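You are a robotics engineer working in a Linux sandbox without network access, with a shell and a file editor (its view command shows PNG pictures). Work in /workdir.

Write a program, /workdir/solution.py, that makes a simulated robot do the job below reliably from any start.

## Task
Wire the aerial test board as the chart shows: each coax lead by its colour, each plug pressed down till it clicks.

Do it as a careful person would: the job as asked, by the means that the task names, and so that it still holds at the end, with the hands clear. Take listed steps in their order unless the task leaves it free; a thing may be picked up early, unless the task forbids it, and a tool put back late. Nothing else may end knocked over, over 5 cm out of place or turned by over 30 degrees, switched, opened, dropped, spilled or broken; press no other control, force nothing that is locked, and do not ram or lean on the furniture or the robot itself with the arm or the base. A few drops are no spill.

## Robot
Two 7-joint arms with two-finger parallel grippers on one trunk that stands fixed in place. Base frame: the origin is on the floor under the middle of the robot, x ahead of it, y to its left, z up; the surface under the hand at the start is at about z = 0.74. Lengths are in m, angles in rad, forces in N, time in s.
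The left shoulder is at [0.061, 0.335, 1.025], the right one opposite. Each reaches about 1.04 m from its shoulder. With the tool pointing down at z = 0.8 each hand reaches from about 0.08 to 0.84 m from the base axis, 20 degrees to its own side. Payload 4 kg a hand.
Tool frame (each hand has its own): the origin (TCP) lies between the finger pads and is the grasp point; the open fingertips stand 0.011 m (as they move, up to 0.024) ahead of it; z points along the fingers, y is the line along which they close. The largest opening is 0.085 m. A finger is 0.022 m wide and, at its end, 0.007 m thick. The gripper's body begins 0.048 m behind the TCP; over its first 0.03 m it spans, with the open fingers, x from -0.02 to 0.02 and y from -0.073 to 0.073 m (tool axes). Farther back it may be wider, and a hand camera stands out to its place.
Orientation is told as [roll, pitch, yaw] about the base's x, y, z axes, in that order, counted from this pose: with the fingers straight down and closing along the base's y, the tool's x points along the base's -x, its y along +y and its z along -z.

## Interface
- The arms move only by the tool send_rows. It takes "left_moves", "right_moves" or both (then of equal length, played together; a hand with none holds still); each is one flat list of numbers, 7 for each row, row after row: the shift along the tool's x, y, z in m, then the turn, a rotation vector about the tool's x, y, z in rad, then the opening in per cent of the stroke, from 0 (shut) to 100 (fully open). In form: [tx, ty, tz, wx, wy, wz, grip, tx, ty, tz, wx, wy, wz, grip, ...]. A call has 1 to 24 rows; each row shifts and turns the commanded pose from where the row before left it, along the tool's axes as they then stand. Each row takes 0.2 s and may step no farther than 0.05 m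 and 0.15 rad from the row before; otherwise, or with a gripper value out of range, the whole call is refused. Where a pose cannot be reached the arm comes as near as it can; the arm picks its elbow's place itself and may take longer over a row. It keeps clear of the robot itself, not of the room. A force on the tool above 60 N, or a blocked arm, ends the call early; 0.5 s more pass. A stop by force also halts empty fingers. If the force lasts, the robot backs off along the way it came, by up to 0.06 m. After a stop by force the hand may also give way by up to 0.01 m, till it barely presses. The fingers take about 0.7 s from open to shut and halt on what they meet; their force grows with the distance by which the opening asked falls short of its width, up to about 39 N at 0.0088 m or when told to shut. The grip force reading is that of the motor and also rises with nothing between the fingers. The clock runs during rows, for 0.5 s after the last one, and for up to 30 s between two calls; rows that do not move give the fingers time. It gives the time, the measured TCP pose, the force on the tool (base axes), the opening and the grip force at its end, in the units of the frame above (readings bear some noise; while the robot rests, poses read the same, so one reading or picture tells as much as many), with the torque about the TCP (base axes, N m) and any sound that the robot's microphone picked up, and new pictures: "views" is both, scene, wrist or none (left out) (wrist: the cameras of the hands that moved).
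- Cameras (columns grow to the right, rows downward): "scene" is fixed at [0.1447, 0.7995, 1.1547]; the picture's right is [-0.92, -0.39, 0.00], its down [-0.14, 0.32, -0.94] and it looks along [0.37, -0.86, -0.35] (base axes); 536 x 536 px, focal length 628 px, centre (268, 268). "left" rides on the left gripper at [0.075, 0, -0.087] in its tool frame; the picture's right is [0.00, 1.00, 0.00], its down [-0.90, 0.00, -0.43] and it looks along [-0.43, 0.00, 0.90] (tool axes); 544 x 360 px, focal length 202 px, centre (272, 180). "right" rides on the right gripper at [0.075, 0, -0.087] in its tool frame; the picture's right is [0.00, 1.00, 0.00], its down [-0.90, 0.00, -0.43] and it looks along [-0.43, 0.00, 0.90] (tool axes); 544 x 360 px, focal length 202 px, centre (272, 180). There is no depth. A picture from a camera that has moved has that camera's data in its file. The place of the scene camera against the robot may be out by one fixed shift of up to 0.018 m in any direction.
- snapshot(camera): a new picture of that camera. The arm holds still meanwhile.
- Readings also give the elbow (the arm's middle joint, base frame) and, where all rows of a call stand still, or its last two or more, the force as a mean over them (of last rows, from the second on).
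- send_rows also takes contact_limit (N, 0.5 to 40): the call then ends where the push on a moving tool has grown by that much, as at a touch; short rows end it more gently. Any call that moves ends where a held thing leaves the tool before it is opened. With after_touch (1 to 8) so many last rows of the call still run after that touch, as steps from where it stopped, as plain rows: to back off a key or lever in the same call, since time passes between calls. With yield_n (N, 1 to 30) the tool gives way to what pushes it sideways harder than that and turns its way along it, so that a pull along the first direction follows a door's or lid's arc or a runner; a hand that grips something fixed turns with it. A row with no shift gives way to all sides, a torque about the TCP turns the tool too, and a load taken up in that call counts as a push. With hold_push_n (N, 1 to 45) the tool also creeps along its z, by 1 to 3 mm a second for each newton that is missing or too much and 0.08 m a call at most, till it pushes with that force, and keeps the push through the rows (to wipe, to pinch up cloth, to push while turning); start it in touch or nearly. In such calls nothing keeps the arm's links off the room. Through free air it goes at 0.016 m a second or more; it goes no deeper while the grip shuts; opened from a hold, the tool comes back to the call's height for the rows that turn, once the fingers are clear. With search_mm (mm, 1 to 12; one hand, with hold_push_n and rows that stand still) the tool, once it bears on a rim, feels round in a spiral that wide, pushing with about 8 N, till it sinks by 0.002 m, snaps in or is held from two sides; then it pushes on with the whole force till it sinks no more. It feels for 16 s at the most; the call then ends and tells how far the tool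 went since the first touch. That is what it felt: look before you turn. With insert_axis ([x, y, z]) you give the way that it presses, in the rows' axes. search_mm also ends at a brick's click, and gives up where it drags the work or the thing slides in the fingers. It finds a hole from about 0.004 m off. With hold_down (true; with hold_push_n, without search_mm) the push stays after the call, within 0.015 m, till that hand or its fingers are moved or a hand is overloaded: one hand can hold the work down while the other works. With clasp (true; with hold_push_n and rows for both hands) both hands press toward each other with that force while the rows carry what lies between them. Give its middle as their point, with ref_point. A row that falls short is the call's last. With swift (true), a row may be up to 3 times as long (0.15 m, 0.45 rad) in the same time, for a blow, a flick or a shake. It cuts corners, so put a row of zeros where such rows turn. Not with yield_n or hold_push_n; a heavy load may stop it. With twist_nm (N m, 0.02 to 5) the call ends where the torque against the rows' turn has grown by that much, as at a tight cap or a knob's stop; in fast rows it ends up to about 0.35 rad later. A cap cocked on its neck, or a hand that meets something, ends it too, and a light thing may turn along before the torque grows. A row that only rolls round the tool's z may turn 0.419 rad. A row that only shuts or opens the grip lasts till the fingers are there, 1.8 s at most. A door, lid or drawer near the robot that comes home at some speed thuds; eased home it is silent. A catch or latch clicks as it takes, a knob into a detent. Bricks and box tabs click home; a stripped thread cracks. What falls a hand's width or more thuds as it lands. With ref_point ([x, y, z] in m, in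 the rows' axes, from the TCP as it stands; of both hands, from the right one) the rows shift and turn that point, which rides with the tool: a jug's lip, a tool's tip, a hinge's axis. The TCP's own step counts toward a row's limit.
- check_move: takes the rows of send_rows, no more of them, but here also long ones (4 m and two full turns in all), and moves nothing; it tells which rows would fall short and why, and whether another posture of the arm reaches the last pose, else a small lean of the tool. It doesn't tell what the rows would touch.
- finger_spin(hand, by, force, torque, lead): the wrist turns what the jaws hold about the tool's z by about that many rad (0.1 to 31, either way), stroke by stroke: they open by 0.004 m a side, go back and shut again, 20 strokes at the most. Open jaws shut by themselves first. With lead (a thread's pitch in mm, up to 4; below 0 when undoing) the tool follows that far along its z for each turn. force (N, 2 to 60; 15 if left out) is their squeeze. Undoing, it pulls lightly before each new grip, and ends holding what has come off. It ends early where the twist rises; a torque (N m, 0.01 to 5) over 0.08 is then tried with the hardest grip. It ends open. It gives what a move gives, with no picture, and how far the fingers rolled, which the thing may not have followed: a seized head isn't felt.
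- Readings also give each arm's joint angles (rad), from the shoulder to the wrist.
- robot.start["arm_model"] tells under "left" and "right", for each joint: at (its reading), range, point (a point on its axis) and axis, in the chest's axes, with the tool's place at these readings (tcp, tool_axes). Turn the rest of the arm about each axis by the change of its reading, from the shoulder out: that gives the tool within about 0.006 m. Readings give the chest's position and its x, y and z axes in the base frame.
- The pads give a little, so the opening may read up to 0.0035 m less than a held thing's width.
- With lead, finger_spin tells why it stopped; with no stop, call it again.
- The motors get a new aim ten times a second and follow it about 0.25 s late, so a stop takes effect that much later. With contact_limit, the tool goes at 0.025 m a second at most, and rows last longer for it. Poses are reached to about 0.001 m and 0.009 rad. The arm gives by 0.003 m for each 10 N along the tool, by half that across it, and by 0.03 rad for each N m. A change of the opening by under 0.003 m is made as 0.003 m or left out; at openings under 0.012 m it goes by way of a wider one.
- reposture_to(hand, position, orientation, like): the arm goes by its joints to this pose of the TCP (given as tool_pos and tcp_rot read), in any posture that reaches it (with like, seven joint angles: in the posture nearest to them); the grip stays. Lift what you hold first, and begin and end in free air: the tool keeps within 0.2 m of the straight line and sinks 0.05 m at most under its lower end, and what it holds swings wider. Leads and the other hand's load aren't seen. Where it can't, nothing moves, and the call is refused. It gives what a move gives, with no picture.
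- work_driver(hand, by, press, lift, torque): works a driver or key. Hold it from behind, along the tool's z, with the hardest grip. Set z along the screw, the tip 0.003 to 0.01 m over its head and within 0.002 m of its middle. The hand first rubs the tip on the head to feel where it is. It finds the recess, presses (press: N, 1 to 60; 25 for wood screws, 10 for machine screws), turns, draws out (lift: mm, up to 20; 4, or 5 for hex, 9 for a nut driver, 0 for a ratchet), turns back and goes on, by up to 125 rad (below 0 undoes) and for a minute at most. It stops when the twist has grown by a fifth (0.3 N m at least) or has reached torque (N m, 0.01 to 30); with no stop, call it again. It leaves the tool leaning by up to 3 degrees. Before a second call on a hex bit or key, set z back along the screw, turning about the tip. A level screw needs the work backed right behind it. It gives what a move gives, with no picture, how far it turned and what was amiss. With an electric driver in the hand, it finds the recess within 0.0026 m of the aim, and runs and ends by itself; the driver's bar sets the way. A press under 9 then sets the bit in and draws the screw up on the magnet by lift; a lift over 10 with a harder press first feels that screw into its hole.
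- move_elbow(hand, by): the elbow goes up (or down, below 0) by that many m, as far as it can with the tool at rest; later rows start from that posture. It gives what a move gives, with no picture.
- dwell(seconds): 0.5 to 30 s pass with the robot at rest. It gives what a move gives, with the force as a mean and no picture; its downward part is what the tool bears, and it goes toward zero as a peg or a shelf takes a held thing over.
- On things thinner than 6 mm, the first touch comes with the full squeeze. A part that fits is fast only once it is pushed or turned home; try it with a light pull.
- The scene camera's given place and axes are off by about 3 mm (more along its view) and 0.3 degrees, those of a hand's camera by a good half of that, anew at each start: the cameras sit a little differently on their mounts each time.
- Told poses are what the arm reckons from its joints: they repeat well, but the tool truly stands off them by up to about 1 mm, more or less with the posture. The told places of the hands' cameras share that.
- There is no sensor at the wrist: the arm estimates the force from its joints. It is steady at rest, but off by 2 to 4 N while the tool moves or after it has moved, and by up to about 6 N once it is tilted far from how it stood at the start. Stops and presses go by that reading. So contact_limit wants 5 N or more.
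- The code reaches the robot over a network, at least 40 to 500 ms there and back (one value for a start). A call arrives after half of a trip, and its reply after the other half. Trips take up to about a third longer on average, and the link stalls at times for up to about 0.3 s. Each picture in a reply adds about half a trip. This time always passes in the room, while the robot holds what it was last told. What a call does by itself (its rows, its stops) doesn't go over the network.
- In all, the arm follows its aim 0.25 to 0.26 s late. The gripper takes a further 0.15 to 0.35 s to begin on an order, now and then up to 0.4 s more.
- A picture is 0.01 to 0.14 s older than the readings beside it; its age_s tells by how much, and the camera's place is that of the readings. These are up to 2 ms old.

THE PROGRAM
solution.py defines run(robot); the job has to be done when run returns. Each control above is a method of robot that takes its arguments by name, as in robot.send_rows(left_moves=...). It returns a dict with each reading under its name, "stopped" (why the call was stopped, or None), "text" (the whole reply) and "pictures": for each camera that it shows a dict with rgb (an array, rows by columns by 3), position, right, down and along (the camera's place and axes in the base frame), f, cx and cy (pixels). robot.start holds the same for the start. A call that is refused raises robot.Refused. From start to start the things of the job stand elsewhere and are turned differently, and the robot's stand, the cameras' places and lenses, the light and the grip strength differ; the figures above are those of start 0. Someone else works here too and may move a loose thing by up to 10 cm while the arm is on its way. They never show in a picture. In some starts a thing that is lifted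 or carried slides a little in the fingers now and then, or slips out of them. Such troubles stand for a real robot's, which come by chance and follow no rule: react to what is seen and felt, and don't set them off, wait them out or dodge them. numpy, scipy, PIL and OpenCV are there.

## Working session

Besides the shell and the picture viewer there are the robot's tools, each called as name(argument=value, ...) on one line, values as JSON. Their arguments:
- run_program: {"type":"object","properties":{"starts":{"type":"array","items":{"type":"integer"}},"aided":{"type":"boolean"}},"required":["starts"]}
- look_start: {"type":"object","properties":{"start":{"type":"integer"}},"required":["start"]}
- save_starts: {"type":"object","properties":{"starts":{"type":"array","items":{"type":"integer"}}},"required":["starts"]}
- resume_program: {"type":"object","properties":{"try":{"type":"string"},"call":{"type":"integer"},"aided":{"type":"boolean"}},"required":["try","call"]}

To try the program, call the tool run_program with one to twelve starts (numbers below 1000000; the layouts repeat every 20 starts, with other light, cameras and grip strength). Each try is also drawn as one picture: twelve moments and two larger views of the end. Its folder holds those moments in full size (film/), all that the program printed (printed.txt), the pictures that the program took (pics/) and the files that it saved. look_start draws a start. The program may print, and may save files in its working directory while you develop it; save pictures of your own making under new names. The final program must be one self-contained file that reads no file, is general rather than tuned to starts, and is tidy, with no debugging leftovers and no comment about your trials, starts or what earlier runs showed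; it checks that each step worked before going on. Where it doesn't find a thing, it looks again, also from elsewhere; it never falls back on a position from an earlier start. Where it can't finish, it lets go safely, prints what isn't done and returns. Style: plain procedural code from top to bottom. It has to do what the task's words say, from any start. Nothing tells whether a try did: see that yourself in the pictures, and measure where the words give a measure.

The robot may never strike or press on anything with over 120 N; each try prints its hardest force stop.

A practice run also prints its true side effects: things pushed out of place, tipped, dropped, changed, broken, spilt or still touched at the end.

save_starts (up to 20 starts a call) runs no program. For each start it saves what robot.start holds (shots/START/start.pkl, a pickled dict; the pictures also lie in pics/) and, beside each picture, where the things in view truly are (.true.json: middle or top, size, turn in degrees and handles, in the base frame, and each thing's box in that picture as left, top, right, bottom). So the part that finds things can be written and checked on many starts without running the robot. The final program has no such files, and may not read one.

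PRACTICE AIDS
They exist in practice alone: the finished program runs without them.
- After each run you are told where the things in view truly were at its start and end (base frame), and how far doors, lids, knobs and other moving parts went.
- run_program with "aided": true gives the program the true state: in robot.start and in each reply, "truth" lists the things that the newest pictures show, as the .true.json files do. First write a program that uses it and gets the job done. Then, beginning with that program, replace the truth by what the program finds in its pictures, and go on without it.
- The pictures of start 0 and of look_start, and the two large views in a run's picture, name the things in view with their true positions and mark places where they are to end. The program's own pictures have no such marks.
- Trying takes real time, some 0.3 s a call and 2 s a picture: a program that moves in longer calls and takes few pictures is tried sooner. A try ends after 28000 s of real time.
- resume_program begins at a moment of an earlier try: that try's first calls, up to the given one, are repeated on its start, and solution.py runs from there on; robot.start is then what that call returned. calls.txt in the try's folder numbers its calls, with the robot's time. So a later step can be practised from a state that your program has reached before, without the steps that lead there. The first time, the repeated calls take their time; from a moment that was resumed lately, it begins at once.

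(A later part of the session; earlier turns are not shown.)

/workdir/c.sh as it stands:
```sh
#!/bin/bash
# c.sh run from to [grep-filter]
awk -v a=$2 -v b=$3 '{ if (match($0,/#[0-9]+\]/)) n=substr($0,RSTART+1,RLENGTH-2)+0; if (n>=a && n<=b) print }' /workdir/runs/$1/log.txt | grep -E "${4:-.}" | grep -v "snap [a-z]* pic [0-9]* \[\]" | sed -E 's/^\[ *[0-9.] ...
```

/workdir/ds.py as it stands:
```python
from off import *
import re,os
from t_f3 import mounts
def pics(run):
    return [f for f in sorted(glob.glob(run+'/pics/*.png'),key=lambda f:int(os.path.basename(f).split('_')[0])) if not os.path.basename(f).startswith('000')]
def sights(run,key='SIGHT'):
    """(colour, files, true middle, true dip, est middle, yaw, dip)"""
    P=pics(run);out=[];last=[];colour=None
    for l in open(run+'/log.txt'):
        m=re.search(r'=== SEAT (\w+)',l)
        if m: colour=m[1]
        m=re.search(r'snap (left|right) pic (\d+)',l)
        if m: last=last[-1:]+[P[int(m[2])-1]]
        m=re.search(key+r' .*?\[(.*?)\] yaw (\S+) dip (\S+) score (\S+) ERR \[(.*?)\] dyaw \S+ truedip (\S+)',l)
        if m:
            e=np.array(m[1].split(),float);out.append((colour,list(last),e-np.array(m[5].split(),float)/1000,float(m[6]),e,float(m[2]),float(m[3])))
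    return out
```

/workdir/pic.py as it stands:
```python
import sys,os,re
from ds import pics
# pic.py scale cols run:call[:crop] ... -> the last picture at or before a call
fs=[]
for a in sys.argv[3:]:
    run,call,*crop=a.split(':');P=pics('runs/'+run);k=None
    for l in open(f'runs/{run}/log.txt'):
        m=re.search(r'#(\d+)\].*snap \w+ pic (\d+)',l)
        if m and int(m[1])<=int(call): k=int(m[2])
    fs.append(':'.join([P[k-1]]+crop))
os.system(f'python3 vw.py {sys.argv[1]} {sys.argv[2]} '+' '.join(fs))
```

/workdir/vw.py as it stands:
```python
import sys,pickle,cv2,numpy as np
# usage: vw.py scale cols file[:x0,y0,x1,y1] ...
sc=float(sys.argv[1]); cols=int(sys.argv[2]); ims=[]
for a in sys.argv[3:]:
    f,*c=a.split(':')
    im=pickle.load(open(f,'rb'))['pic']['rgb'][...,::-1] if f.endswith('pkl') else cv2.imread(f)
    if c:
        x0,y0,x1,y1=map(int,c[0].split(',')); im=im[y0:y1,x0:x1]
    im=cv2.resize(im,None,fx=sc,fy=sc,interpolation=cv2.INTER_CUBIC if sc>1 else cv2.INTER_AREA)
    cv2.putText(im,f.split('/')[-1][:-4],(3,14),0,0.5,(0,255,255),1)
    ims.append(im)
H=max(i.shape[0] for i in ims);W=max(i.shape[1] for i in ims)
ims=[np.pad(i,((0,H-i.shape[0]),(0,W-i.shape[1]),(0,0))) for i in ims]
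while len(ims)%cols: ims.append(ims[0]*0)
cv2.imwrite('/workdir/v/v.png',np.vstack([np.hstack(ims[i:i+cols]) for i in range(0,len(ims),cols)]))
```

run_program(starts=[145,1071,1035,152,153,154,157,140,1076,1028,1045,1032], aided=true)

```text
start 145: the program ran to its end; ended at 714 s after 380 calls; force stops 0; side effects: none; picture: runs/053_start145/film.png
truly, at the start (base frame, m): yellow coax lead middle [0.45, 0.307, 0.743]; yellow coax plug middle [0.35, 0.324, 0.747], turned -87.0 degrees; yellow coax plug middle [0.352, 0.28, 0.747], turned -87.0 degrees; green coax lead middle [0.435, 0.225, 0.743]; green coax plug middle [0.335, 0.235, 0.747], turned -87.0 degrees; green coax plug middle [0.337, 0.191, 0.747], turned -87.0 degrees; red coax lead middle [0.487, 0.403, 0.743]; red coax plug middle [0.386, 0.419, 0.747], turned -86.0 degrees; red coax plug middle [0.389, 0.375, 0.747], turned -86.0 degrees; blue coax lead middle [0.457, -0.303, 0.743]; blue coax plug middle [0.356, -0.287, 0.747], turned -60.0 degrees; blue coax plug middle [0.378, -0.325, 0.747], turned -60.0 degrees; purple coax lead middle [0.6, -0.24, 0.743]; purple coax plug middle [0.498, -0.241, 0.747], turned -77.0 degrees; purple coax plug middle [0.508, -0.283, 0.747], turned -77.0 degrees; wiring chart middle [0.803, -0.07, 0.873], turned -90.0 degrees
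truly, at the end (base frame, m): yellow coax lead middle [0.538, 0.077, 0.875]; yellow coax plug middle [0.47, 0.06, 0.79], turned -116.0 degrees; yellow coax plug middle [0.6, 0.145, 0.812], turned -62.0 degrees; green coax lead middle [0.485, 0.088, 0.87]; green coax plug middle [0.47, 0.014, 0.79], turned -92.0 degrees; green coax plug middle [0.47, 0.164, 0.798], turned -75.0 degrees; red coax lead middle [0.497, 0.038, 0.869]; red coax plug middle [0.47, -0.043, 0.794], turned -98.0 degrees; red coax plug middle [0.47, 0.118, 0.798], turned -73.0 degrees; blue coax lead middle [0.536, -0.042, 0.881]; blue coax plug middle [0.47, -0.089, 0.794], turned -120.0 degrees; blue coax plug middle [0.6, 0.006, 0.812], turned 166.0 degrees; purple coax lead middle [0.527, -0.066, 0.878]; purple coax plug middle [0.47, -0.135, 0.794], turned -121.0 degrees; purple coax plug middle [0.6, -0.043, 0.812], turned 42.0 degrees
done: all leads are wired as the chart shows, and every plug has clicked

start 1071: the program ran to its end; ended at 4884 s after 2590 calls; force stops 0; side effects: none; picture: runs/053_start1071/film.png
truly, at the start (base frame, m): yellow coax lead middle [0.414, 0.275, 0.749]; yellow coax plug middle [0.323, 0.317, 0.747], turned -102.0 degrees; yellow coax plug middle [0.313, 0.274, 0.747], turned -102.0 degrees; green coax lead middle [0.558, 0.351, 0.743]; green coax plug middle [0.456, 0.353, 0.747], turned -79.0 degrees; green coax plug middle [0.465, 0.31, 0.747], turned -79.0 degrees; red coax lead middle [0.459, 0.419, 0.743]; red coax plug middle [0.357, 0.426, 0.747], turned -81.0 degrees; red coax plug middle [0.364, 0.382, 0.747], turned -81.0 degrees; blue coax lead middle [0.419, -0.232, 0.744]; blue coax plug middle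 [0.327, -0.21, 0.747], turned -90.0 degrees; blue coax plug middle [0.327, -0.254, 0.747], turned -90.0 degrees; purple coax lead middle [0.586, -0.252, 0.743]; purple coax plug middle [0.507, -0.188, 0.747], turned -117.0 degrees; purple coax plug middle [0.488, -0.227, 0.747], turned -117.0 degrees; wiring chart middle [0.757, 0.171, 0.873], turned -85.0 degrees
truly, at the end (base frame, m): yellow coax lead middle [0.487, 0.126, 0.874]; yellow coax plug middle [0.42, 0.11, 0.79], turned -80.0 degrees; yellow coax plug middle [0.55, 0.195, 0.812], turned -64.0 degrees; green coax lead middle [0.437, 0.136, 0.867]; green coax plug middle [0.42, 0.064, 0.791], turned -98.0 degrees; green coax plug middle [0.42, 0.214, 0.798], turned -162.0 degrees; red coax lead middle [0.446, 0.09, 0.869]; red coax plug middle [0.42, 0.007, 0.794], turned -112.0 degrees; red coax plug middle [0.42, 0.168, 0.798], turned -58.0 degrees; blue coax lead middle [0.498, 0.028, 0.847]; blue coax plug middle [0.55, 0.057, 0.812], turned 64.0 degrees; blue coax plug middle [0.42, -0.039, 0.794], turned -91.0 degrees; purple coax lead middle [0.49, -0.017, 0.853]; purple coax plug middle [0.55, 0.007, 0.812], turned 70.0 degrees; purple coax plug middle [0.42, -0.085, 0.794], turned 95.0 degrees
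the plug no longer lies where it was seen
purple lead: the plug no longer lies where it was seen
purple lead: the plug no longer lies where it was seen
purple lead: the plug no longer lies where it was seen
purple lead: the plug was not gripped cleanly
purple lead: the plug no longer lies where it was seen
purple lead: something was in the fingers' way
purple lead: the plug no longer lies where it was seen
purple lead: the plug no longer lies where it was seen
purple lead: something was in the fingers' way
purple lead: something was in the fingers' way
purple lead: the plug no longer lies where it was seen
purple lead: the plug no longer lies where it was seen
purple lead: the plug no longer lies where it was seen
purple lead: no loose plug was found
purple lead: the plug no longer lies where it was seen
purple lead: the plug no longer lies where it was seen
purple lead: no loose plug was found
purple lead: the plug no longer lies where it was seen
purple lead: no loose plug was found
purple lead: the plug no longer lies where it was seen
purple lead: the plug no longer lies where it was seen
purple lead: the plug no longer lies where it was seen
purple lead: the plug no longer lies where it was seen
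purple lead: the plug no longer lies where it was seen
purple lead: something was in the fingers' way
purple lead: something was in the fingers' way
purple lead: something was in the fingers' way
purple lead: the plug no longer lies where it was seen
purple lead: the plug no longer lies where it was seen
purple lead: the plug no longer lies where it was seen
purple lead: the plug no longer lies where it was seen
purple lead: the plug no longer lies where it was seen
purple lead: the plug no longer lies where it was seen
purple lead: something was in the fingers' way
purple lead: the plug no longer lies where it was seen
purple lead: something was in the fingers' way
purple lead: something was in the fingers' way
purple lead: no loose plug was found
purple lead: the plug no longer lies where it was seen
purple lead: the plug no longer lies where it was seen
purple lead: the plug no longer lies where it was seen
purple lead: no hand can take a plug
purple lead: the plug no longer lies where it was seen
purple lead: the plug no longer lies where it was seen
purple lead: something was in the fingers' way
purple lead: something was in the fingers' way
purple lead: the left arm has no free way
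done: all leads are wired as the chart shows, and every plug has clicked

start 1035: the program ran to its end; ended at 751 s after 403 calls; force stops 0; side effects: none; picture: runs/053_start1035/film.png
truly, at the start (base frame, m): yellow coax lead middle [0.387, 0.226, 0.743]; yellow coax plug middle [0.295, 0.268, 0.747], turned -102.0 degrees; yellow coax plug middle [0.285, 0.225, 0.747], turned -102.0 degrees; green coax lead middle [0.512, 0.206, 0.743]; green coax plug middle [0.411, 0.23, 0.747], turned -89.0 degrees; green coax plug middle [0.415, 0.165, 0.747], turned -79.0 degrees; red coax lead middle [0.446, 0.417, 0.743]; red coax plug middle [0.344, 0.428, 0.747], turned -84.0 degrees; red coax plug middle [0.349, 0.385, 0.747], turned -84.0 degrees; blue coax lead middle [0.507, -0.463, 0.743]; blue coax plug middle [0.429, -0.397, 0.747], turned -118.0 degrees; blue coax plug middle [0.409, -0.436, 0.747], turned -118.0 degrees; purple coax lead middle [0.528, -0.322, 0.743]; purple coax plug middle [0.432, -0.29, 0.747], turned -96.0 degrees; purple coax plug middle [0.427, -0.334, 0.747], turned -96.0 degrees; wiring chart middle [0.719, -0.115, 0.873], turned -87.0 degrees
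truly, at the end (base frame, m): yellow coax lead middle [0.443, 0.023, 0.876]; yellow coax plug middle [0.37, 0.01, 0.79], turned -99.0 degrees; yellow coax plug middle [0.5, 0.095, 0.812], turned -59.0 degrees; green coax lead middle [0.389, 0.038, 0.869]; green coax plug middle [0.37, -0.036, 0.79], turned -114.0 degrees; green coax plug middle [0.37, 0.114, 0.798], turned -73.0 degrees; red coax lead middle [0.397, -0.013, 0.868]; red coax plug middle [0.37, -0.093, 0.794], turned -137.0 degrees; red coax plug middle [0.37, 0.068, 0.798], turned -73.0 degrees; blue coax lead middle [0.44, -0.103, 0.881]; blue coax plug middle [0.37, -0.139, 0.794], turned -133.0 degrees; blue coax plug middle [0.5, -0.043, 0.812], turned -147.0 degrees; purple coax lead middle [0.422, -0.115, 0.87]; purple coax plug middle [0.37, -0.185, 0.794], turned -132.0 degrees; purple coax plug middle [0.501, -0.093, 0.812], turned 74.0 degrees
green lead: something was in the fingers' way
done: all leads are wired as the chart shows, and every plug has clicked

start 152: the program ran to its end; ended at 1465 s after 733 calls; force stops 0; side effects: none; picture: runs/053_start152/film.png
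truly, at the start (base frame, m): yellow coax lead middle [0.534, 0.181, 0.743]; yellow coax plug middle [0.435, 0.206, 0.747], turned -91.0 degrees; yellow coax plug middle [0.434, 0.162, 0.747], turned -91.0 degrees; green coax lead middle [0.661, 0.138, 0.743]; green coax plug middle [0.569, 0.18, 0.747], turned -102.0 degrees; green coax plug middle [0.558, 0.137, 0.747], turned -101.0 degrees; red coax lead middle [0.51, 0.324, 0.743]; red coax plug middle [0.408, 0.313, 0.747], turned -71.0 degrees; red coax plug middle [0.422, 0.272, 0.747], turned -71.0 degrees; blue coax lead middle [0.527, -0.391, 0.745]; blue coax plug middle [0.428, -0.408, 0.748], turned -68.0 degrees; blue coax plug middle [0.444, -0.452, 0.747], turned -65.0 degrees; purple coax lead middle [0.492, -0.338, 0.745]; purple coax plug middle [0.417, -0.272, 0.747], turned -119.0 degrees; purple coax plug middle [0.394, -0.307, 0.747], turned -119.0 degrees
truly, at the end (base frame, m): yellow coax lead middle [0.566, 0.02, 0.823]; yellow coax plug middle [0.651, 0.045, 0.812], turned -91.0 degrees; yellow coax plug middle [0.519, -0.04, 0.79], turned -61.0 degrees; green coax lead middle [0.493, -0.04, 0.834]; green coax plug middle [0.519, 0.062, 0.8], turned 145.0 degrees; green coax plug middle [0.52, -0.086, 0.79], turned -50.0 degrees; red coax lead middle [0.538, -0.065, 0.872]; red coax plug middle [0.52, -0.143, 0.794], turned -106.0 degrees; red coax plug middle [0.52, 0.017, 0.799], turned -75.0 degrees; blue coax lead middle [0.597, -0.162, 0.872]; blue coax plug middle [0.52, -0.189, 0.794], turned -121.0 degrees; blue coax plug middle [0.65, -0.093, 0.812], turned -124.0 degrees; purple coax lead middle [0.595, -0.208, 0.871]; purple coax plug middle [0.52, -0.235, 0.794],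 turned -126.0 degrees; purple coax plug middle [0.65, -0.142, 0.812], turned -122.0 degrees
green lead: something was in the fingers' way
green lead: the plug no longer lies where it was seen
green lead: something was in the fingers' way
done: all leads are wired as the chart shows, and every plug has clicked

start 153: the program ran to its end; ended at 1645 s after 804 calls; force stops 0; side effects: none; picture: runs/053_start153/film.png
truly, at the start (base frame, m): yellow coax lead middle [0.399, 0.247, 0.743]; yellow coax plug middle [0.304, 0.283, 0.747], turned -98.0 degrees; yellow coax plug middle [0.297, 0.24, 0.747], turned -98.0 degrees; green coax lead middle [0.371, 0.166, 0.744]; green coax plug middle [0.292, 0.152, 0.747], turned -97.0 degrees; green coax plug middle [0.287, 0.108, 0.747], turned -97.0 degrees; red coax lead middle [0.487, 0.288, 0.744]; red coax plug middle [0.385, 0.296, 0.747], turned -82.0 degrees; red coax plug middle [0.391, 0.252, 0.748], turned -81.0 degrees; blue coax lead middle [0.645, -0.402, 0.743]; blue coax plug middle [0.553, -0.352, 0.747], turned -104.0 degrees; blue coax plug middle [0.541, -0.423, 0.747], turned -91.0 degrees; purple coax lead middle [0.52, -0.343, 0.743]; purple coax plug middle [0.451, -0.268, 0.747], turned -125.0 degrees; purple coax plug middle [0.426, -0.304, 0.747], turned -125.0 degrees; wiring chart middle [0.773, -0.084, 0.873], turned -81.0 degrees
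truly, at the end (base frame, m): yellow coax lead middle [0.513, 0.026, 0.864]; yellow coax plug middle [0.55, 0.094, 0.812], turned -34.0 degrees; yellow coax plug middle [0.42, 0.01, 0.79], turned 169.0 degrees; green coax lead middle [0.377, 0.032, 0.832]; green coax plug middle [0.42, -0.036, 0.79], turned 46.0 degrees; green coax plug middle [0.419, 0.114, 0.798], turned -77.0 degrees; red coax lead middle [0.448, -0.015, 0.862]; red coax plug middle [0.42, -0.093, 0.794], turned -129.0 degrees; red coax plug middle [0.42, 0.067, 0.798], turned -62.0 degrees; blue coax lead middle [0.494, -0.108, 0.879]; blue coax plug middle [0.42, -0.139, 0.794], turned -135.0 degrees; blue coax plug middle [0.55, -0.043, 0.812], turned -144.0 degrees; purple coax lead middle [0.47, -0.113, 0.868]; purple coax plug middle [0.42, -0.185, 0.794], turned -133.0 degrees; purple coax plug middle [0.55, -0.093, 0.812], turned 71.0 degrees
yellow lead: the plug in earth block IN did not click
yellow lead: the plug no longer lies where it was seen
yellow lead: the plug no longer lies where it was seen
yellow lead: the left arm cannot follow the way
red lead: something was in the fingers' way
green lead: the plug slipped out of the fingers
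green lead: the plug slid away from the fingers
yellow lead: the right arm was stopped: stopped (right hand): the held thing left the tool; the commanded pose is now the measured one
yellow lead: the plug slid away from the fingers
done: all leads are wired as the chart shows, and every plug has clicked

start 154: the program ran to its end; ended at 882 s after 419 calls; force stops 0; side effects: none; picture: runs/053_start154/film.png
truly, at the start (base frame, m): yellow coax lead middle [0.547, 0.369, 0.743]; yellow coax plug middle [0.443, 0.367, 0.747], turned -63.0 degrees; yellow coax plug middle [0.462, 0.328, 0.747], turned -63.0 degrees; green coax lead middle [0.579, 0.247, 0.743]; green coax plug middle [0.482, 0.28, 0.747], turned -96.0 degrees; green coax plug middle [0.478, 0.237, 0.747], turned -96.0 degrees; red coax lead middle [0.63, 0.407, 0.743]; red coax plug middle [0.546, 0.466, 0.747], turned -112.0 degrees; red coax plug middle [0.529, 0.425, 0.747], turned -112.0 degrees; blue coax lead middle [0.618, -0.332, 0.743]; blue coax plug middle [0.526, -0.288, 0.747], turned -103.0 degrees; blue coax plug middle [0.516, -0.331, 0.747], turned -103.0 degrees; purple coax lead middle [0.484, -0.223, 0.743]; purple coax plug middle [0.384, -0.245, 0.747], turned -65.0 degrees; purple coax plug middle [0.402, -0.285, 0.747], turned -65.0 degrees
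truly, at the end (base frame, m): yellow coax lead middle [0.55, 0.071, 0.877]; yellow coax plug middle [0.469, 0.06, 0.79], turned -121.0 degrees; yellow coax plug middle [0.6, 0.145, 0.812], turned -56.0 degrees; green coax lead middle [0.481, 0.079, 0.883]; green coax plug middle [0.47, 0.164, 0.798], turned 142.0 degrees; green coax plug middle [0.47, 0.014, 0.79], turned -47.0 degrees; red coax lead middle [0.5, 0.039, 0.864]; red coax plug middle [0.47, -0.043, 0.794], turned -115.0 degrees; red coax plug middle [0.47, 0.118, 0.798], turned -60.0 degrees; blue coax lead middle [0.541, -0.065, 0.88]; blue coax plug middle [0.47, -0.089, 0.794], turned -118.0 degrees; blue coax plug middle [0.6, 0.007, 0.812], turned -137.0 degrees; purple coax lead middle [0.538, -0.095, 0.876]; purple coax plug middle [0.47, -0.135, 0.794], turned -107.0 degrees; purple coax plug middle [0.6, -0.043, 0.812], turned -124.0 degrees
purple lead: the right arm was stopped: stopped (right hand): the held thing left the tool; the commanded pose is now the measured one
blue lead: the right arm was stopped: stopped (right hand): the held thing left the tool; the commanded pose is now the measured one
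done: all leads are wired as the chart shows, and every plug has clicked

start 157: the program ran to its end; ended at 2356 s after 1076 calls; force stops 0; side effects: none; picture: runs/053_start157/film.png
truly, at the start (base frame, m): yellow coax lead middle [0.534, 0.3, 0.743]; yellow coax plug middle [0.434, 0.278, 0.747], turned -65.0 degrees; yellow coax plug middle [0.453, 0.239, 0.747], turned -65.0 degrees; green coax lead middle [0.519, 0.135, 0.743]; green coax plug middle [0.435, 0.188, 0.747], turned -116.0 degrees; green coax plug middle [0.416, 0.148, 0.747], turned -116.0 degrees; red coax lead middle [0.398, 0.305, 0.743]; red coax plug middle [0.299, 0.278, 0.747], turned -62.0 degrees; red coax plug middle [0.32, 0.239, 0.747], turned -62.0 degrees; blue coax lead middle [0.491, -0.415, 0.743]; blue coax plug middle [0.387, -0.416, 0.747], turned -72.0 degrees; blue coax plug middle [0.401, -0.457, 0.747], turned -72.0 degrees; purple coax lead middle [0.573, -0.359, 0.743]; purple coax plug middle [0.474, -0.336, 0.747], turned -90.0 degrees; purple coax plug middle [0.474, -0.38, 0.747], turned -90.0 degrees
truly, at the end (base frame, m): yellow coax lead middle [0.49, -0.026, 0.875]; yellow coax plug middle [0.42, -0.04, 0.79], turned -113.0 degrees; yellow coax plug middle [0.55, 0.045, 0.812], turned -59.0 degrees; green coax lead middle [0.438, -0.015, 0.869]; green coax plug middle [0.42, -0.086, 0.79], turned -111.0 degrees; green coax plug middle [0.42, 0.064, 0.798], turned -74.0 degrees; red coax lead middle [0.447, -0.063, 0.868]; red coax plug middle [0.42, -0.143, 0.794], turned -133.0 degrees; red coax plug middle [0.42, 0.018, 0.798], turned -74.0 degrees; blue coax lead middle [0.534, -0.56, 0.753]; blue coax plug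 middle [0.406, -0.539, 0.748], turned -125.0 degrees; blue coax plug middle [0.584, -0.677, 0.747], turned 33.0 degrees; purple coax lead middle [0.495, -0.209, 0.873]; purple coax plug middle [0.42, -0.235, 0.794], turned -150.0 degrees; purple coax plug middle [0.55, -0.143, 0.812], turned -123.0 degrees
blue lead: no hand can take a plug
blue lead: no hand can take a plug
blue lead: no hand can take a plug
blue lead: no hand can take a plug
blue lead: no hand can take a plug
blue lead: no hand can take a plug
blue lead: no hand can take a plug
blue lead: no hand can take a plug
blue lead: no hand can take a plug
blue lead: no hand can take a plug
blue lead: no hand can take a plug
blue lead: no hand can take a plug
blue lead: no hand can take a plug
blue lead: no hand can take a plug
blue lead: no hand can take a plug
blue lead: no hand can take a plug
blue lead: no hand can take a plug
blue lead: no hand can take a plug
blue lead: no hand can take a plug
blue lead: no hand can take a plug
blue lead: no hand can take a plug
blue lead: no hand can take a plug
blue lead: no hand can take a plug
blue lead: no hand can take a plug
blue lead: no hand can take a plug
blue lead: no hand can take a plug
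blue lead: no hand can take a plug
blue lead: no hand can take a plug
blue lead: no hand can take a plug
blue lead: no hand can take a plug
blue lead: no hand can take a plug
blue lead: no hand can take a plug
blue lead: no hand can take a plug
blue lead: no hand can take a plug
blue lead: no hand can take a plug
blue lead: no hand can take a plug
blue lead: no hand can take a plug
blue lead: no hand can take a plug
blue lead: no hand can take a plug
blue lead: no hand can take a plug
blue lead: no hand can take a plug
blue lead: no hand can take a plug
blue lead: no hand can take a plug
blue lead: no hand can take a plug
blue lead: no hand can take a plug
blue lead: no hand can take a plug
blue lead: no hand can take a plug
blue lead: no hand can take a plug
blue lead: no hand can take a plug
blue lead: no hand can take a plug
blue lead: no hand can take a plug
blue lead: no hand can take a plug
blue lead: no hand can take a plug
blue lead: no hand can take a plug
blue lead: no hand can take a plug
blue lead: no hand can take a plug
blue lead: no hand can take a plug
blue lead: no hand can take a plug
blue lead: no hand can take a plug
blue lead: no hand can take a plug
blue lead: no hand can take a plug
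blue lead: no hand can take a plug
blue lead: no hand can take a plug
blue lead: no hand can take a plug
blue lead: no hand can take a plug
blue lead: no hand can take a plug
blue lead: no hand can take a plug
blue lead: no hand can take a plug
blue lead: no hand can take a plug
blue lead: no hand can take a plug
not done: blue to meter A, blue to splitter OUT 1

start 140: the program ran to its end; ended at 808 s after 419 calls; force stops 0; side effects: none; picture: runs/053_start140/film.png
truly, at the start (base frame, m): yellow coax lead middle [0.466, 0.192, 0.743]; yellow coax plug middle [0.365, 0.203, 0.747], turned -84.0 degrees; yellow coax plug middle [0.369, 0.16, 0.747], turned -84.0 degrees; green coax lead middle [0.573, 0.23, 0.743]; green coax plug middle [0.477, 0.194, 0.747], turned -57.0 degrees; green coax plug middle [0.502, 0.158, 0.747], turned -57.0 degrees; red coax lead middle [0.609, 0.338, 0.743]; red coax plug middle [0.527, 0.399, 0.747], turned -114.0 degrees; red coax plug middle [0.509, 0.359, 0.747], turned -114.0 degrees; blue coax lead middle [0.526, -0.473, 0.743]; blue coax plug middle [0.427, -0.446, 0.747], turned -93.0 degrees; blue coax plug middle [0.425, -0.49, 0.747], turned -93.0 degrees; purple coax lead middle [0.454, -0.271, 0.75]; purple coax plug middle [0.354, -0.245, 0.747], turned -65.0 degrees; purple coax plug middle [0.372, -0.285, 0.747], turned -65.0 degrees; wiring chart middle [0.78, -0.071, 0.873], turned -91.0 degrees
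truly, at the end (base frame, m): yellow coax lead middle [0.537, -0.022, 0.877]; yellow coax plug middle [0.47, -0.04, 0.79], turned -115.0 degrees; yellow coax plug middle [0.6, 0.045, 0.812], turned -59.0 degrees; green coax lead middle [0.487, -0.012, 0.871]; green coax plug middle [0.47, -0.086, 0.79], turned -111.0 degrees; green coax plug middle [0.47, 0.064, 0.799], turned -74.0 degrees; red coax lead middle [0.495, -0.061, 0.871]; red coax plug middle [0.47, -0.143, 0.794], turned -84.0 degrees; red coax plug middle [0.47, 0.018, 0.798], turned -74.0 degrees; blue coax lead middle [0.548, -0.164, 0.87]; blue coax plug middle [0.47, -0.189, 0.794], turned -134.0 degrees; blue coax plug middle [0.6, -0.093, 0.812], turned -129.0 degrees; purple coax lead middle [0.553, -0.21, 0.879]; purple coax plug middle [0.47, -0.235, 0.794], turned -103.0 degrees; purple coax plug middle [0.6, -0.143, 0.812], turned 31.0 degrees
done: all leads are wired as the chart shows, and every plug has clicked

start 1076: the program ran to its end; ended at 751 s after 399 calls; force stops 0; side effects: none; picture: runs/053_start1076/film.png
truly, at the start (base frame, m): yellow coax lead middle [0.536, 0.345, 0.743]; yellow coax plug middle [0.441, 0.381, 0.747], turned -98.0 degrees; yellow coax plug middle [0.434, 0.337, 0.747], turned -98.0 degrees; green coax lead middle [0.367, 0.233, 0.743]; green coax plug middle [0.266, 0.251, 0.747], turned -87.0 degrees; green coax plug middle [0.268, 0.207, 0.747], turned -87.0 degrees; red coax lead middle [0.525, 0.521, 0.743]; red coax plug middle [0.423, 0.509, 0.747], turned -71.0 degrees; red coax plug middle [0.438, 0.468, 0.747], turned -71.0 degrees; blue coax lead middle [0.372, -0.278, 0.743]; blue coax plug middle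 [0.275, -0.245, 0.747], turned -93.0 degrees; blue coax plug middle [0.272, -0.289, 0.747], turned -93.0 degrees; purple coax lead middle [0.508, -0.212, 0.743]; purple coax plug middle [0.406, -0.204, 0.747], turned -82.0 degrees; purple coax plug middle [0.413, -0.248, 0.747], turned -82.0 degrees; wiring chart middle [0.685, -0.095, 0.873], turned -98.0 degrees
truly, at the end (base frame, m): yellow coax lead middle [0.44, 0.074, 0.876]; yellow coax plug middle [0.37, 0.06, 0.79], turned -85.0 degrees; yellow coax plug middle [0.5, 0.145, 0.812], turned -63.0 degrees; green coax lead middle [0.383, 0.08, 0.883]; green coax plug middle [0.37, 0.164, 0.798], turned 140.0 degrees; green coax plug middle [0.37, 0.014, 0.79], turned -48.0 degrees; red coax lead middle [0.398, 0.037, 0.868]; red coax plug middle [0.37, -0.043, 0.794], turned -150.0 degrees; red coax plug middle [0.37, 0.118, 0.798], turned -57.0 degrees; blue coax lead middle [0.447, -0.062, 0.87]; blue coax plug middle [0.37, -0.088, 0.794], turned -130.0 degrees; blue coax plug middle [0.5, 0.007, 0.812], turned -135.0 degrees; purple coax lead middle [0.445, -0.109, 0.871]; purple coax plug middle [0.37, -0.135, 0.794], turned -125.0 degrees; purple coax plug middle [0.5, -0.043, 0.812], turned -121.0 degrees
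done: all leads are wired as the chart shows, and every plug has clicked

start 1028: the program ran to its end; ended at 1545 s after 695 calls; force stops 0; side effects: none; picture: runs/053_start1028/film.png
truly, at the start (base frame, m): yellow coax lead middle [0.467, 0.393, 0.743]; yellow coax plug middle [0.366, 0.386, 0.747], turned -74.0 degrees; yellow coax plug middle [0.378, 0.344, 0.747], turned -74.0 degrees; green coax lead middle [0.348, 0.231, 0.743]; green coax plug middle [0.246, 0.237, 0.747], turned -80.0 degrees; green coax plug middle [0.253, 0.194, 0.747], turned -80.0 degrees; red coax lead middle [0.518, 0.466, 0.743]; red coax plug middle [0.423, 0.503, 0.747], turned -98.0 degrees; red coax plug middle [0.416, 0.459, 0.747], turned -98.0 degrees; blue coax lead middle [0.351, -0.277, 0.743]; blue coax plug middle [0.254, -0.247, 0.747], turned -95.0 degrees; blue coax plug middle [0.25, -0.291, 0.747], turned -95.0 degrees; purple coax lead middle [0.444, -0.289, 0.744]; purple coax plug middle [0.355, -0.241, 0.747], turned -104.0 degrees; purple coax plug middle [0.342, -0.285, 0.748], turned -106.0 degrees; wiring chart middle [0.743, 0.142, 0.873], turned -92.0 degrees
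truly, at the end (base frame, m): yellow coax lead middle [0.438, 0.075, 0.876]; yellow coax plug middle [0.369, 0.06, 0.791], turned -98.0 degrees; yellow coax plug middle [0.5, 0.145, 0.812], turned -65.0 degrees; green coax lead middle [0.38, 0.08, 0.877]; green coax plug middle [0.371, 0.165, 0.799], turned 84.0 degrees; green coax plug middle [0.37, 0.014, 0.79], turned -41.0 degrees; red coax lead middle [0.397, 0.038, 0.869]; red coax plug middle [0.37, -0.043, 0.794], turned -127.0 degrees; red coax plug middle [0.37, 0.118, 0.798], turned -60.0 degrees; blue coax lead middle [0.452, -0.069, 0.865]; blue coax plug middle [0.37, -0.089, 0.794], turned -133.0 degrees; blue coax plug middle [0.501, 0.006, 0.812], turned -148.0 degrees; purple coax lead middle [0.45, -0.13, 0.865]; purple coax plug middle [0.5, -0.043, 0.812], turned 129.0 degrees; purple coax plug middle [0.37, -0.135, 0.794], turned -176.0 degrees
purple lead: the plug slid away from the fingers
purple lead: the right arm was stopped: stopped (right hand): the held thing left the tool; the commanded pose is now the measured one
red lead: the left arm was stopped: stopped (left hand): the held thing left the tool; the commanded pose is now the measured one
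done: all leads are wired as the chart shows, and every plug has clicked

start 1045: the program ran to its end; ended at 1240 s after 563 calls; force stops 0; side effects: none; picture: runs/053_start1045/film.png
truly, at the start (base frame, m): yellow coax lead middle [0.45, 0.307, 0.743]; yellow coax plug middle [0.35, 0.324, 0.747], turned -87.0 degrees; yellow coax plug middle [0.352, 0.28, 0.747], turned -87.0 degrees; green coax lead middle [0.435, 0.225, 0.743]; green coax plug middle [0.335, 0.235, 0.747], turned -87.0 degrees; green coax plug middle [0.337, 0.191, 0.747], turned -87.0 degrees; red coax lead middle [0.487, 0.403, 0.743]; red coax plug middle [0.386, 0.419, 0.747], turned -86.0 degrees; red coax plug middle [0.389, 0.375, 0.747], turned -86.0 degrees; blue coax lead middle [0.457, -0.303, 0.743]; blue coax plug middle [0.356, -0.287, 0.747], turned -60.0 degrees; blue coax plug middle [0.378, -0.325, 0.747], turned -60.0 degrees; purple coax lead middle [0.6, -0.24, 0.743]; purple coax plug middle [0.498, -0.241, 0.747], turned -77.0 degrees; purple coax plug middle [0.508, -0.283, 0.747], turned -77.0 degrees; wiring chart middle [0.803, -0.07, 0.873], turned -90.0 degrees
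truly, at the end (base frame, m): yellow coax lead middle [0.543, 0.072, 0.875]; yellow coax plug middle [0.47, 0.06, 0.79], turned -94.0 degrees; yellow coax plug middle [0.6, 0.145, 0.812], turned -70.0 degrees; green coax lead middle [0.486, 0.088, 0.871]; green coax plug middle [0.47, 0.014, 0.79], turned -120.0 degrees; green coax plug middle [0.47, 0.164, 0.798], turned -74.0 degrees; red coax lead middle [0.497, 0.038, 0.868]; red coax plug middle [0.469, -0.042, 0.794], turned -135.0 degrees; red coax plug middle [0.47, 0.118, 0.798], turned -73.0 degrees; blue coax lead middle [0.564, -0.049, 0.863]; blue coax plug middle [0.47, -0.089, 0.794], turned -117.0 degrees; blue coax plug middle [0.6, 0.008, 0.812], turned -5.0 degrees; purple coax lead middle [0.538, -0.088, 0.885]; purple coax plug middle [0.469, -0.134, 0.795], turned -117.0 degrees; purple coax plug middle [0.6, -0.043, 0.812], turned 83.0 degrees
blue lead: the plug was not gripped cleanly
blue lead: the plug slid away from the fingers
yellow lead: the left arm was stopped: stopped (left hand): the held thing left the tool; the commanded pose is now the measured one
red lead: the left arm was stopped: stopped (left hand): the held thing left the tool; the commanded pose is now the measured one
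done: all leads are wired as the chart shows, and every plug has clicked

start 1032: the program ran to its end; ended at 724 s after 386 calls; force stops 0; side effects: none; picture: runs/053_start1032/film.png
truly, at the start (base frame, m): yellow coax lead middle [0.534, 0.182, 0.743]; yellow coax plug middle [0.435, 0.206, 0.747], turned -91.0 degrees; yellow coax plug middle [0.434, 0.162, 0.747], turned -91.0 degrees; green coax lead middle [0.661, 0.138, 0.743]; green coax plug middle [0.569, 0.18, 0.747], turned -102.0 degrees; green coax plug middle [0.558, 0.137, 0.747], turned -101.0 degrees; red coax lead middle [0.51, 0.324, 0.743]; red coax plug middle [0.408, 0.314, 0.747], turned -71.0 degrees; red coax plug middle [0.422, 0.272, 0.747], turned -71.0 degrees; blue coax lead middle [0.527, -0.39, 0.745]; blue coax plug middle [0.428, -0.408, 0.748], turned -68.0 degrees; blue coax plug middle [0.444, -0.452, 0.747], turned -65.0 degrees; purple coax lead middle [0.492, -0.338, 0.745]; purple coax plug middle [0.417, -0.272, 0.747], turned -119.0 degrees; purple coax plug middle [0.394, -0.307, 0.747], turned -119.0 degrees
truly, at the end (base frame, m): yellow coax lead middle [0.589, -0.024, 0.875]; yellow coax plug middle [0.52, -0.04, 0.79], turned -126.0 degrees; yellow coax plug middle [0.65, 0.045, 0.812], turned -60.0 degrees; green coax lead middle [0.54, -0.012, 0.868]; green coax plug middle [0.52, -0.086, 0.79], turned -116.0 degrees; green coax plug middle [0.52, 0.064, 0.798], turned -89.0 degrees; red coax lead middle [0.547, -0.061, 0.87]; red coax plug middle [0.52, -0.143, 0.795], turned -118.0 degrees; red coax plug middle [0.52, 0.018, 0.798], turned -74.0 degrees; blue coax lead middle [0.597, -0.162, 0.871]; blue coax plug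 middle [0.52, -0.189, 0.794], turned -122.0 degrees; blue coax plug middle [0.65, -0.092, 0.812], turned -141.0 degrees; purple coax lead middle [0.596, -0.209, 0.871]; purple coax plug middle [0.52, -0.235, 0.794], turned -125.0 degrees; purple coax plug middle [0.65, -0.143, 0.812], turned -130.0 degrees
done: all leads are wired as the chart shows, and every plug has clicked
```

```bash
cd /workdir; python pp.py 053_start157 | cut -c1-150 | uniq -f1 -c | head -14; grep "FOUND\|PLAN\|PRINT\|SIGHT\|SEAT\|LAST\|ONEV" runs/053_start157/log.txt | head -30 | cut -c9-200; grep BOARD runs/053_start157/log.txt | cut -c1-60
```

```text
      1 ## 053_start157
      1 #23 pur R splOUT2 c4.1 38/-1>-60 land-126 nat-24 OK-6
      1 #57 pur [r0.15 b+6 t-44 d16] R metB c2.7 45/10>-60- OK-1
      1 #92 blu R splOUT1 c5.6 38/18>-45 land-108 nat-27 OK-2
      1 #128 blu [r0.14 b-3 t-46 d29] R metA c3.2 45/26>-60- F R UNCL
      1 #169 blu REPRESS meter A !plug in meter A did not click
      1 #180 blu - - - - AGAIN R None c3.5 45/-45>0 pop#213
      2 #226 blu NONE NONE !no hand can take a plug
      1 #238 blu NONE !no hand can take a plug
      2 #242 blu NONE NONE !no hand can take a plug
      1 #250 yel L srcOUT c1.6 45/25>30 land90 nat+30 OK-2
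      1 #284 yel [r0.11 b-7 t+65 d29] L earIN c7.0 45/-25>-0+ F OK-6
      1 #319 red L ampOUT c7.6 45/29>15 land84 nat+21 OK-2
      1 #352 red [r0.14 b-3 t+45 d14] L splIN c10.5 38/-51>0+ OK-2
#23] === SEAT purple real 40
#28] FOUND purple [ 0.4741 -0.3361  0.7475] yaw 179 dip -0 score 0.89 ERR [ 0.1 -0.1  0.5] dyaw -1 truedip 0
#28] FOUND purple [ 0.4741 -0.38    0.7475] yaw 180 dip -0 score 0.89 ERR [ 0.1 -0.   0.5] dyaw -0 truedip 0
#28] PLAN right splitter OUT 2 tilt 0 cost 4.1 lean 38 gyaw -1 yaw -60 gap 0.032 land [ 0.2756 -0.4329] plug [ 0.4741 -0.3361  0.7475] sense 0 bend -90 top [ 0.4196 -0.2347]
#33] SIGHT [ 0.4728 -0.3364  0.7475] yaw 179 dip -0 score 0.91 ERR [-1.2 -0.4  0.5] dyaw -1 truedip 0
#57] === SEAT purple real 102
#64] FOUND purple [ 0.3455 -0.3622  0.7512] yaw -170 dip 16 score 0.88 ERR [-0.5  0.8 -0.8] dyaw -10 truedip 18
#64] PLAN right meter B tilt 0 cost 2.7 lean 45 gyaw 10 yaw -60 gap 0.032 land None plug [ 0.3455 -0.3622  0.7512] sense -1 bend 90 top [ 0.5496 -0.1427]
#70] SIGHT [ 0.3451 -0.3627  0.751 ] yaw -170 dip 16 score 0.90 ERR [-0.9  0.3 -1. ] dyaw -10 truedip 18
#73] ONEVIEW purple [ 0.3445 -0.3628  0.7491] yaw -170 dip 7 score 0.90 ERR [-1.5  0.2 -2.9] dyaw -10 truedip 18
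#73] LAST planned [ 0.3451 -0.3627  0.751 ] yaw -170 dip 16 score 0.90 ERR [-0.9  0.3 -1. ] dyaw -10 truedip 18 
#92] === SEAT blue real 147
#98] FOUND blue [ 0.3877 -0.4152  0.7475] yaw -162 dip -0 score 0.90 ERR [ 0.7  0.8 -0.5] dyaw 0 truedip 0
#98] FOUND blue [ 0.4019 -0.4564  0.7475] yaw -162 dip -0 score 0.89 ERR [0.9 0.6 0.5] dyaw 0 truedip 0
#98] PLAN right splitter OUT 1 tilt 0 cost 5.6 lean 38 gyaw 18 yaw -45 gap 0.032 land [ 0.3439 -0.4217] plug [ 0.3877 -0.4152  0.7475] sense 0 bend -90 top [ 0.4196 -0.1887]
#106] SIGHT [ 0.3864 -0.4163  0.7475] yaw -162 dip -0 score 0.92 ERR [-0.6 -0.3 -0.5] dyaw -0 truedip 0
#128] === SEAT blue real 192
#134] FOUND blue [ 0.3705 -0.3191  0.7559] yaw -154 dip 29 score 0.89 ERR [-1.5 -0.1 -0.1] dyaw -7 truedip 30
#134] PLAN right meter A tilt 0 cost 3.2 lean 45 gyaw 26 yaw -60 gap 0.032 land None plug [ 0.3705 -0.3191  0.7559] sense -1 bend 90 top [ 0.5496 -0.0927]
#140] SIGHT [ 0.3704 -0.319   0.7554] yaw -154 dip 28 score 0.91 ERR [-1.6 -0.  -0.6] dyaw -7 truedip 30
#143] ONEVIEW blue [ 0.3715 -0.3189  0.7517] yaw -154 dip 18 score 0.86 ERR [-0.5  0.1 -4.3] dyaw -7 truedip 30
#143] LAST planned [ 0.3704 -0.319   0.7554] yaw -154 dip 28 score 0.91 ERR [-1.6 -0.  -0.6] dyaw -7 truedip 30 
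#169] === SEAT blue real 263
#180] PRINT blue lead: the plug in meter A did not click
#180] === SEAT blue real 274
#187] FOUND none blue [(array([ 0.42 , -0.189,  0.794]), -223.0, 89), (array([ 0.471, -0.184,  0.776]), -260.0, 67)]
#193] FOUND none blue [(array([ 0.42 , -0.189,  0.794]), -223.0, 89), (array([ 0.471, -0.184,  0.776]), -260.0, 67)]
#199] FOUND none blue [(array([ 0.42 , -0.189,  0.794]), -223.0, 89), (array([ 0.471, -0.184,  0.776]), -260.0, 67)]
#206] FOUND none blue [(array([ 0.42 , -0.189,  0.794]), -223.0, 89), (array([ 0.471, -0.184,  0.776]), -260.0, 67)]
#206] PLAN right None tilt 0 cost 3.5 lean 45 gyaw -45 yaw 0 gap 0.032 land [ 0.5497 -0.5352] plug [ 0.4196 -0.1887  0.794 ] sense 0 bend 90 top 
[  48.6 #20] BOARD [ 0.4196 -0.0852  0.0002] {'left': array(
```

View /workdir/runs/053_start157/film.png

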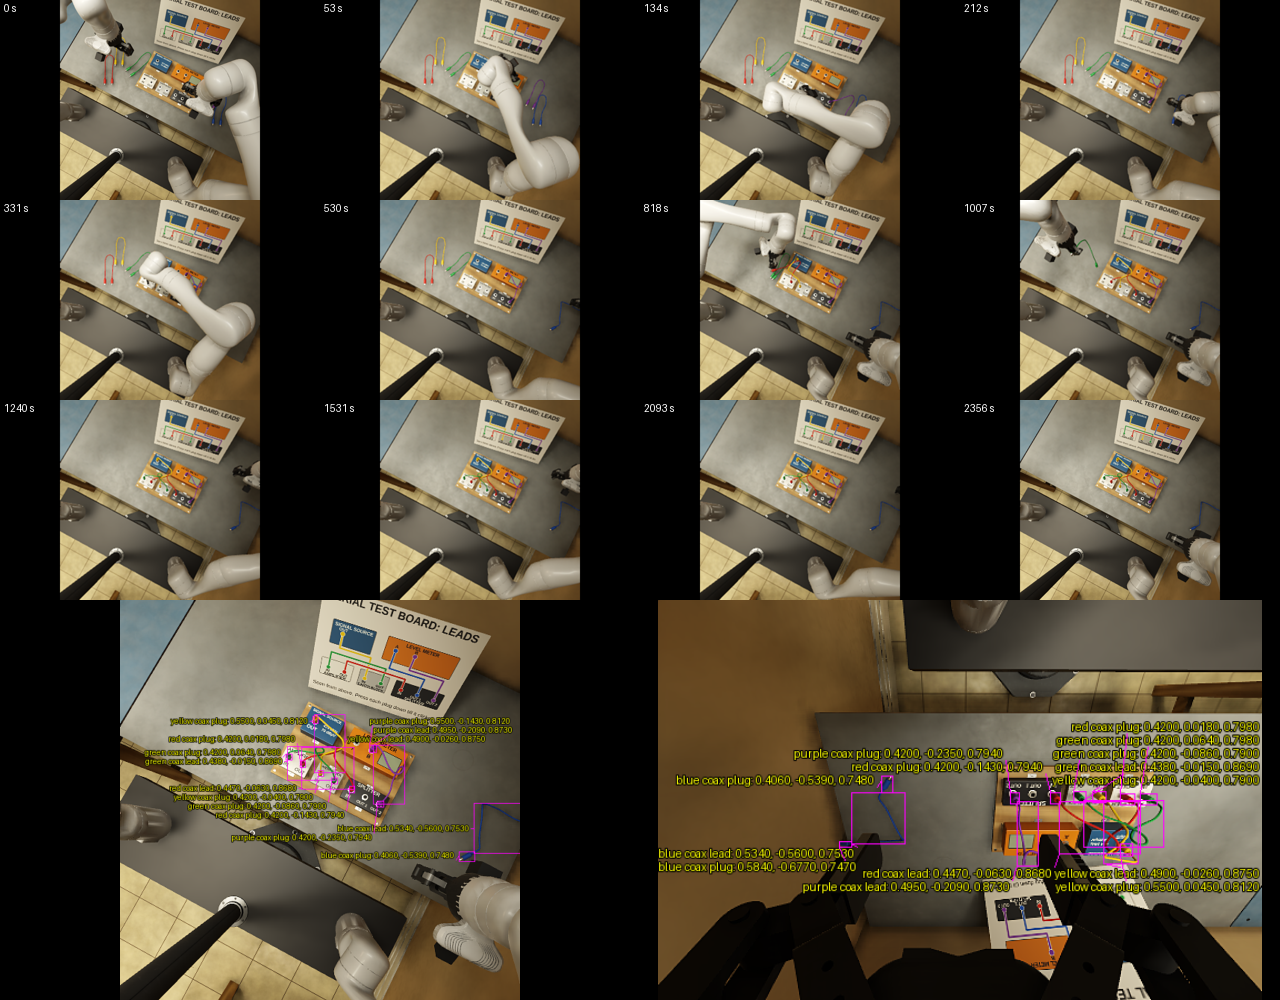

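```bash
cd /workdir; grep "FOUND blue" runs/053_start157/log.txt | sed -n '4,7p' | cut -c9-120; W=125 ./c.sh 053_start157 144 169 | grep -v repo | cut -c1-125; python pic.py 2 3 053_start157:143:130,100,410,360 053_start157:156:130,100,410,360 053_start157:163:130,100,410,360 053_start157:185:130,0,410,260 053_start157:187:130,0,410,260 053_start157:193:130,0,410,260
```

```text
#230] FOUND blue [ 0.5784 -0.6587  0.7525] yaw -79 dip 4 score 0.68 ERR [-5.6 18.3  5.5] dyaw -22 truedip 21
#234] FOUND blue [ 0.5794 -0.661   0.7501] yaw -72 dip -4 score 0.69 ERR [-4.6 16.   3.1] dyaw -15 truedip 21
#238] FOUND blue [ 0.5793 -0.66    0.7506] yaw -75 dip -4 score 0.70 ERR [-4.7 17.   3.6] dyaw -18 truedip 21
#242] FOUND blue [ 0.5795 -0.6603  0.7508] yaw -73 dip -1 score 0.70 ERR [-4.5 16.7  3.8] dyaw -16 truedip 21
#144 r [0.3733, -0.3171, 0.7777] [0 17. 26.] F [0.4, -1.1, -0.9] gap 0.032 
#145 r [0.3736, -0.3172, 0.7779] [0 17. 26.] F [0.4, -1.1, -0.8] gap 0.0148 
#146 r [0.3739, -0.3167, 0.8178] [0 17. 26.] F [-0.4, -2.4, -1.6] gap 0.0148 
#154 shift blue [ 0.5496 -0.0924 0.8401] [0.001 0.7077]
#154 SLIDE 1.0
#154 OTHER [ 0.42 -0.189 0.794] rel [ 0.0375 -0.1605 -0.0601] yaw -223.0 dip 90
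#154 INHAND off [-3. 0.3 3.1] dip 77 want 90
#155 r [0.5406, -0.0766, 0.8415] [ 0 -45. -60.] F [-0.2, -1.3, -0.8] gap 0.0148 
#156 r [0.5404, -0.0764, 0.8365] [ 0. -45. -60.] F [0.1, -1.0, 0.6] gap 0.0148 STOP
#156 FEEL_ {'hold_push_n': 9, 'search_mm': 3}
#157 r [0.5385, -0.0762, 0.8333] [ 1. -46. -60.] F [-0.6, -3.1, 8.1] gap 0.0148 the right tool went since the first touch: [-
#159 r [0.5344, -0.0657, 0.8221] [ 1. -45. -60.] F [-10.5, 5.6, 20.2] gap 0.0148 
#160 shift blue [ 0.5496 -0.0927 0.817 ] [0.005 0.3329]
#160 HEIGHT None true [([-0.0046, 0.0087, 0.004 ])]
#161 r [0.5341, -0.0653, 0.8216] [ 1. -45. -60.] F [0.1, -2.8, -1.0] gap 0.0238 
#161 ROCK_ meter A
#163 r [0.5432, -0.0813, 0.8597] [ 0. -45. -60.] F [0.4, -1.5, -0.1] gap 0.0 
#164 r [0.5432, -0.081, 0.8295] [ 0. -45. -60.] F [0.3, -3.3, -0.8] gap 0.0 
#165 r [0.5432, -0.0804, 0.8214] [ 0. -45. -60.] F [-0.5, 0.0, 5.8] gap 0.0119 
#165 PRESSED off [ 2.8 -3.6 -4.7] UNCLICKED
#166 r [0.5431, -0.0804, 0.8214] [ 1. -45. -60.] F [-0.4, -1.3, 0.3] gap 0.032 
#167 r [0.5271, -0.0537, 0.8507] [ 0 -45. -60.] F [-0.1, -1.9, -0.8] gap 0.032 
#168 r [0.5135, -0.0293, 0.9388] [ 0 -45. -60.] F [0.3, -1.9, -0.2] gap 0.032 
#169 r [0.5134, -0.0295, 0.9386] [ 0 -45. -60.] F [0.2, -1.6, -0.4] gap 0.0853 
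#169 === SEAT blue real 263
#169 REPRESS meter A
```

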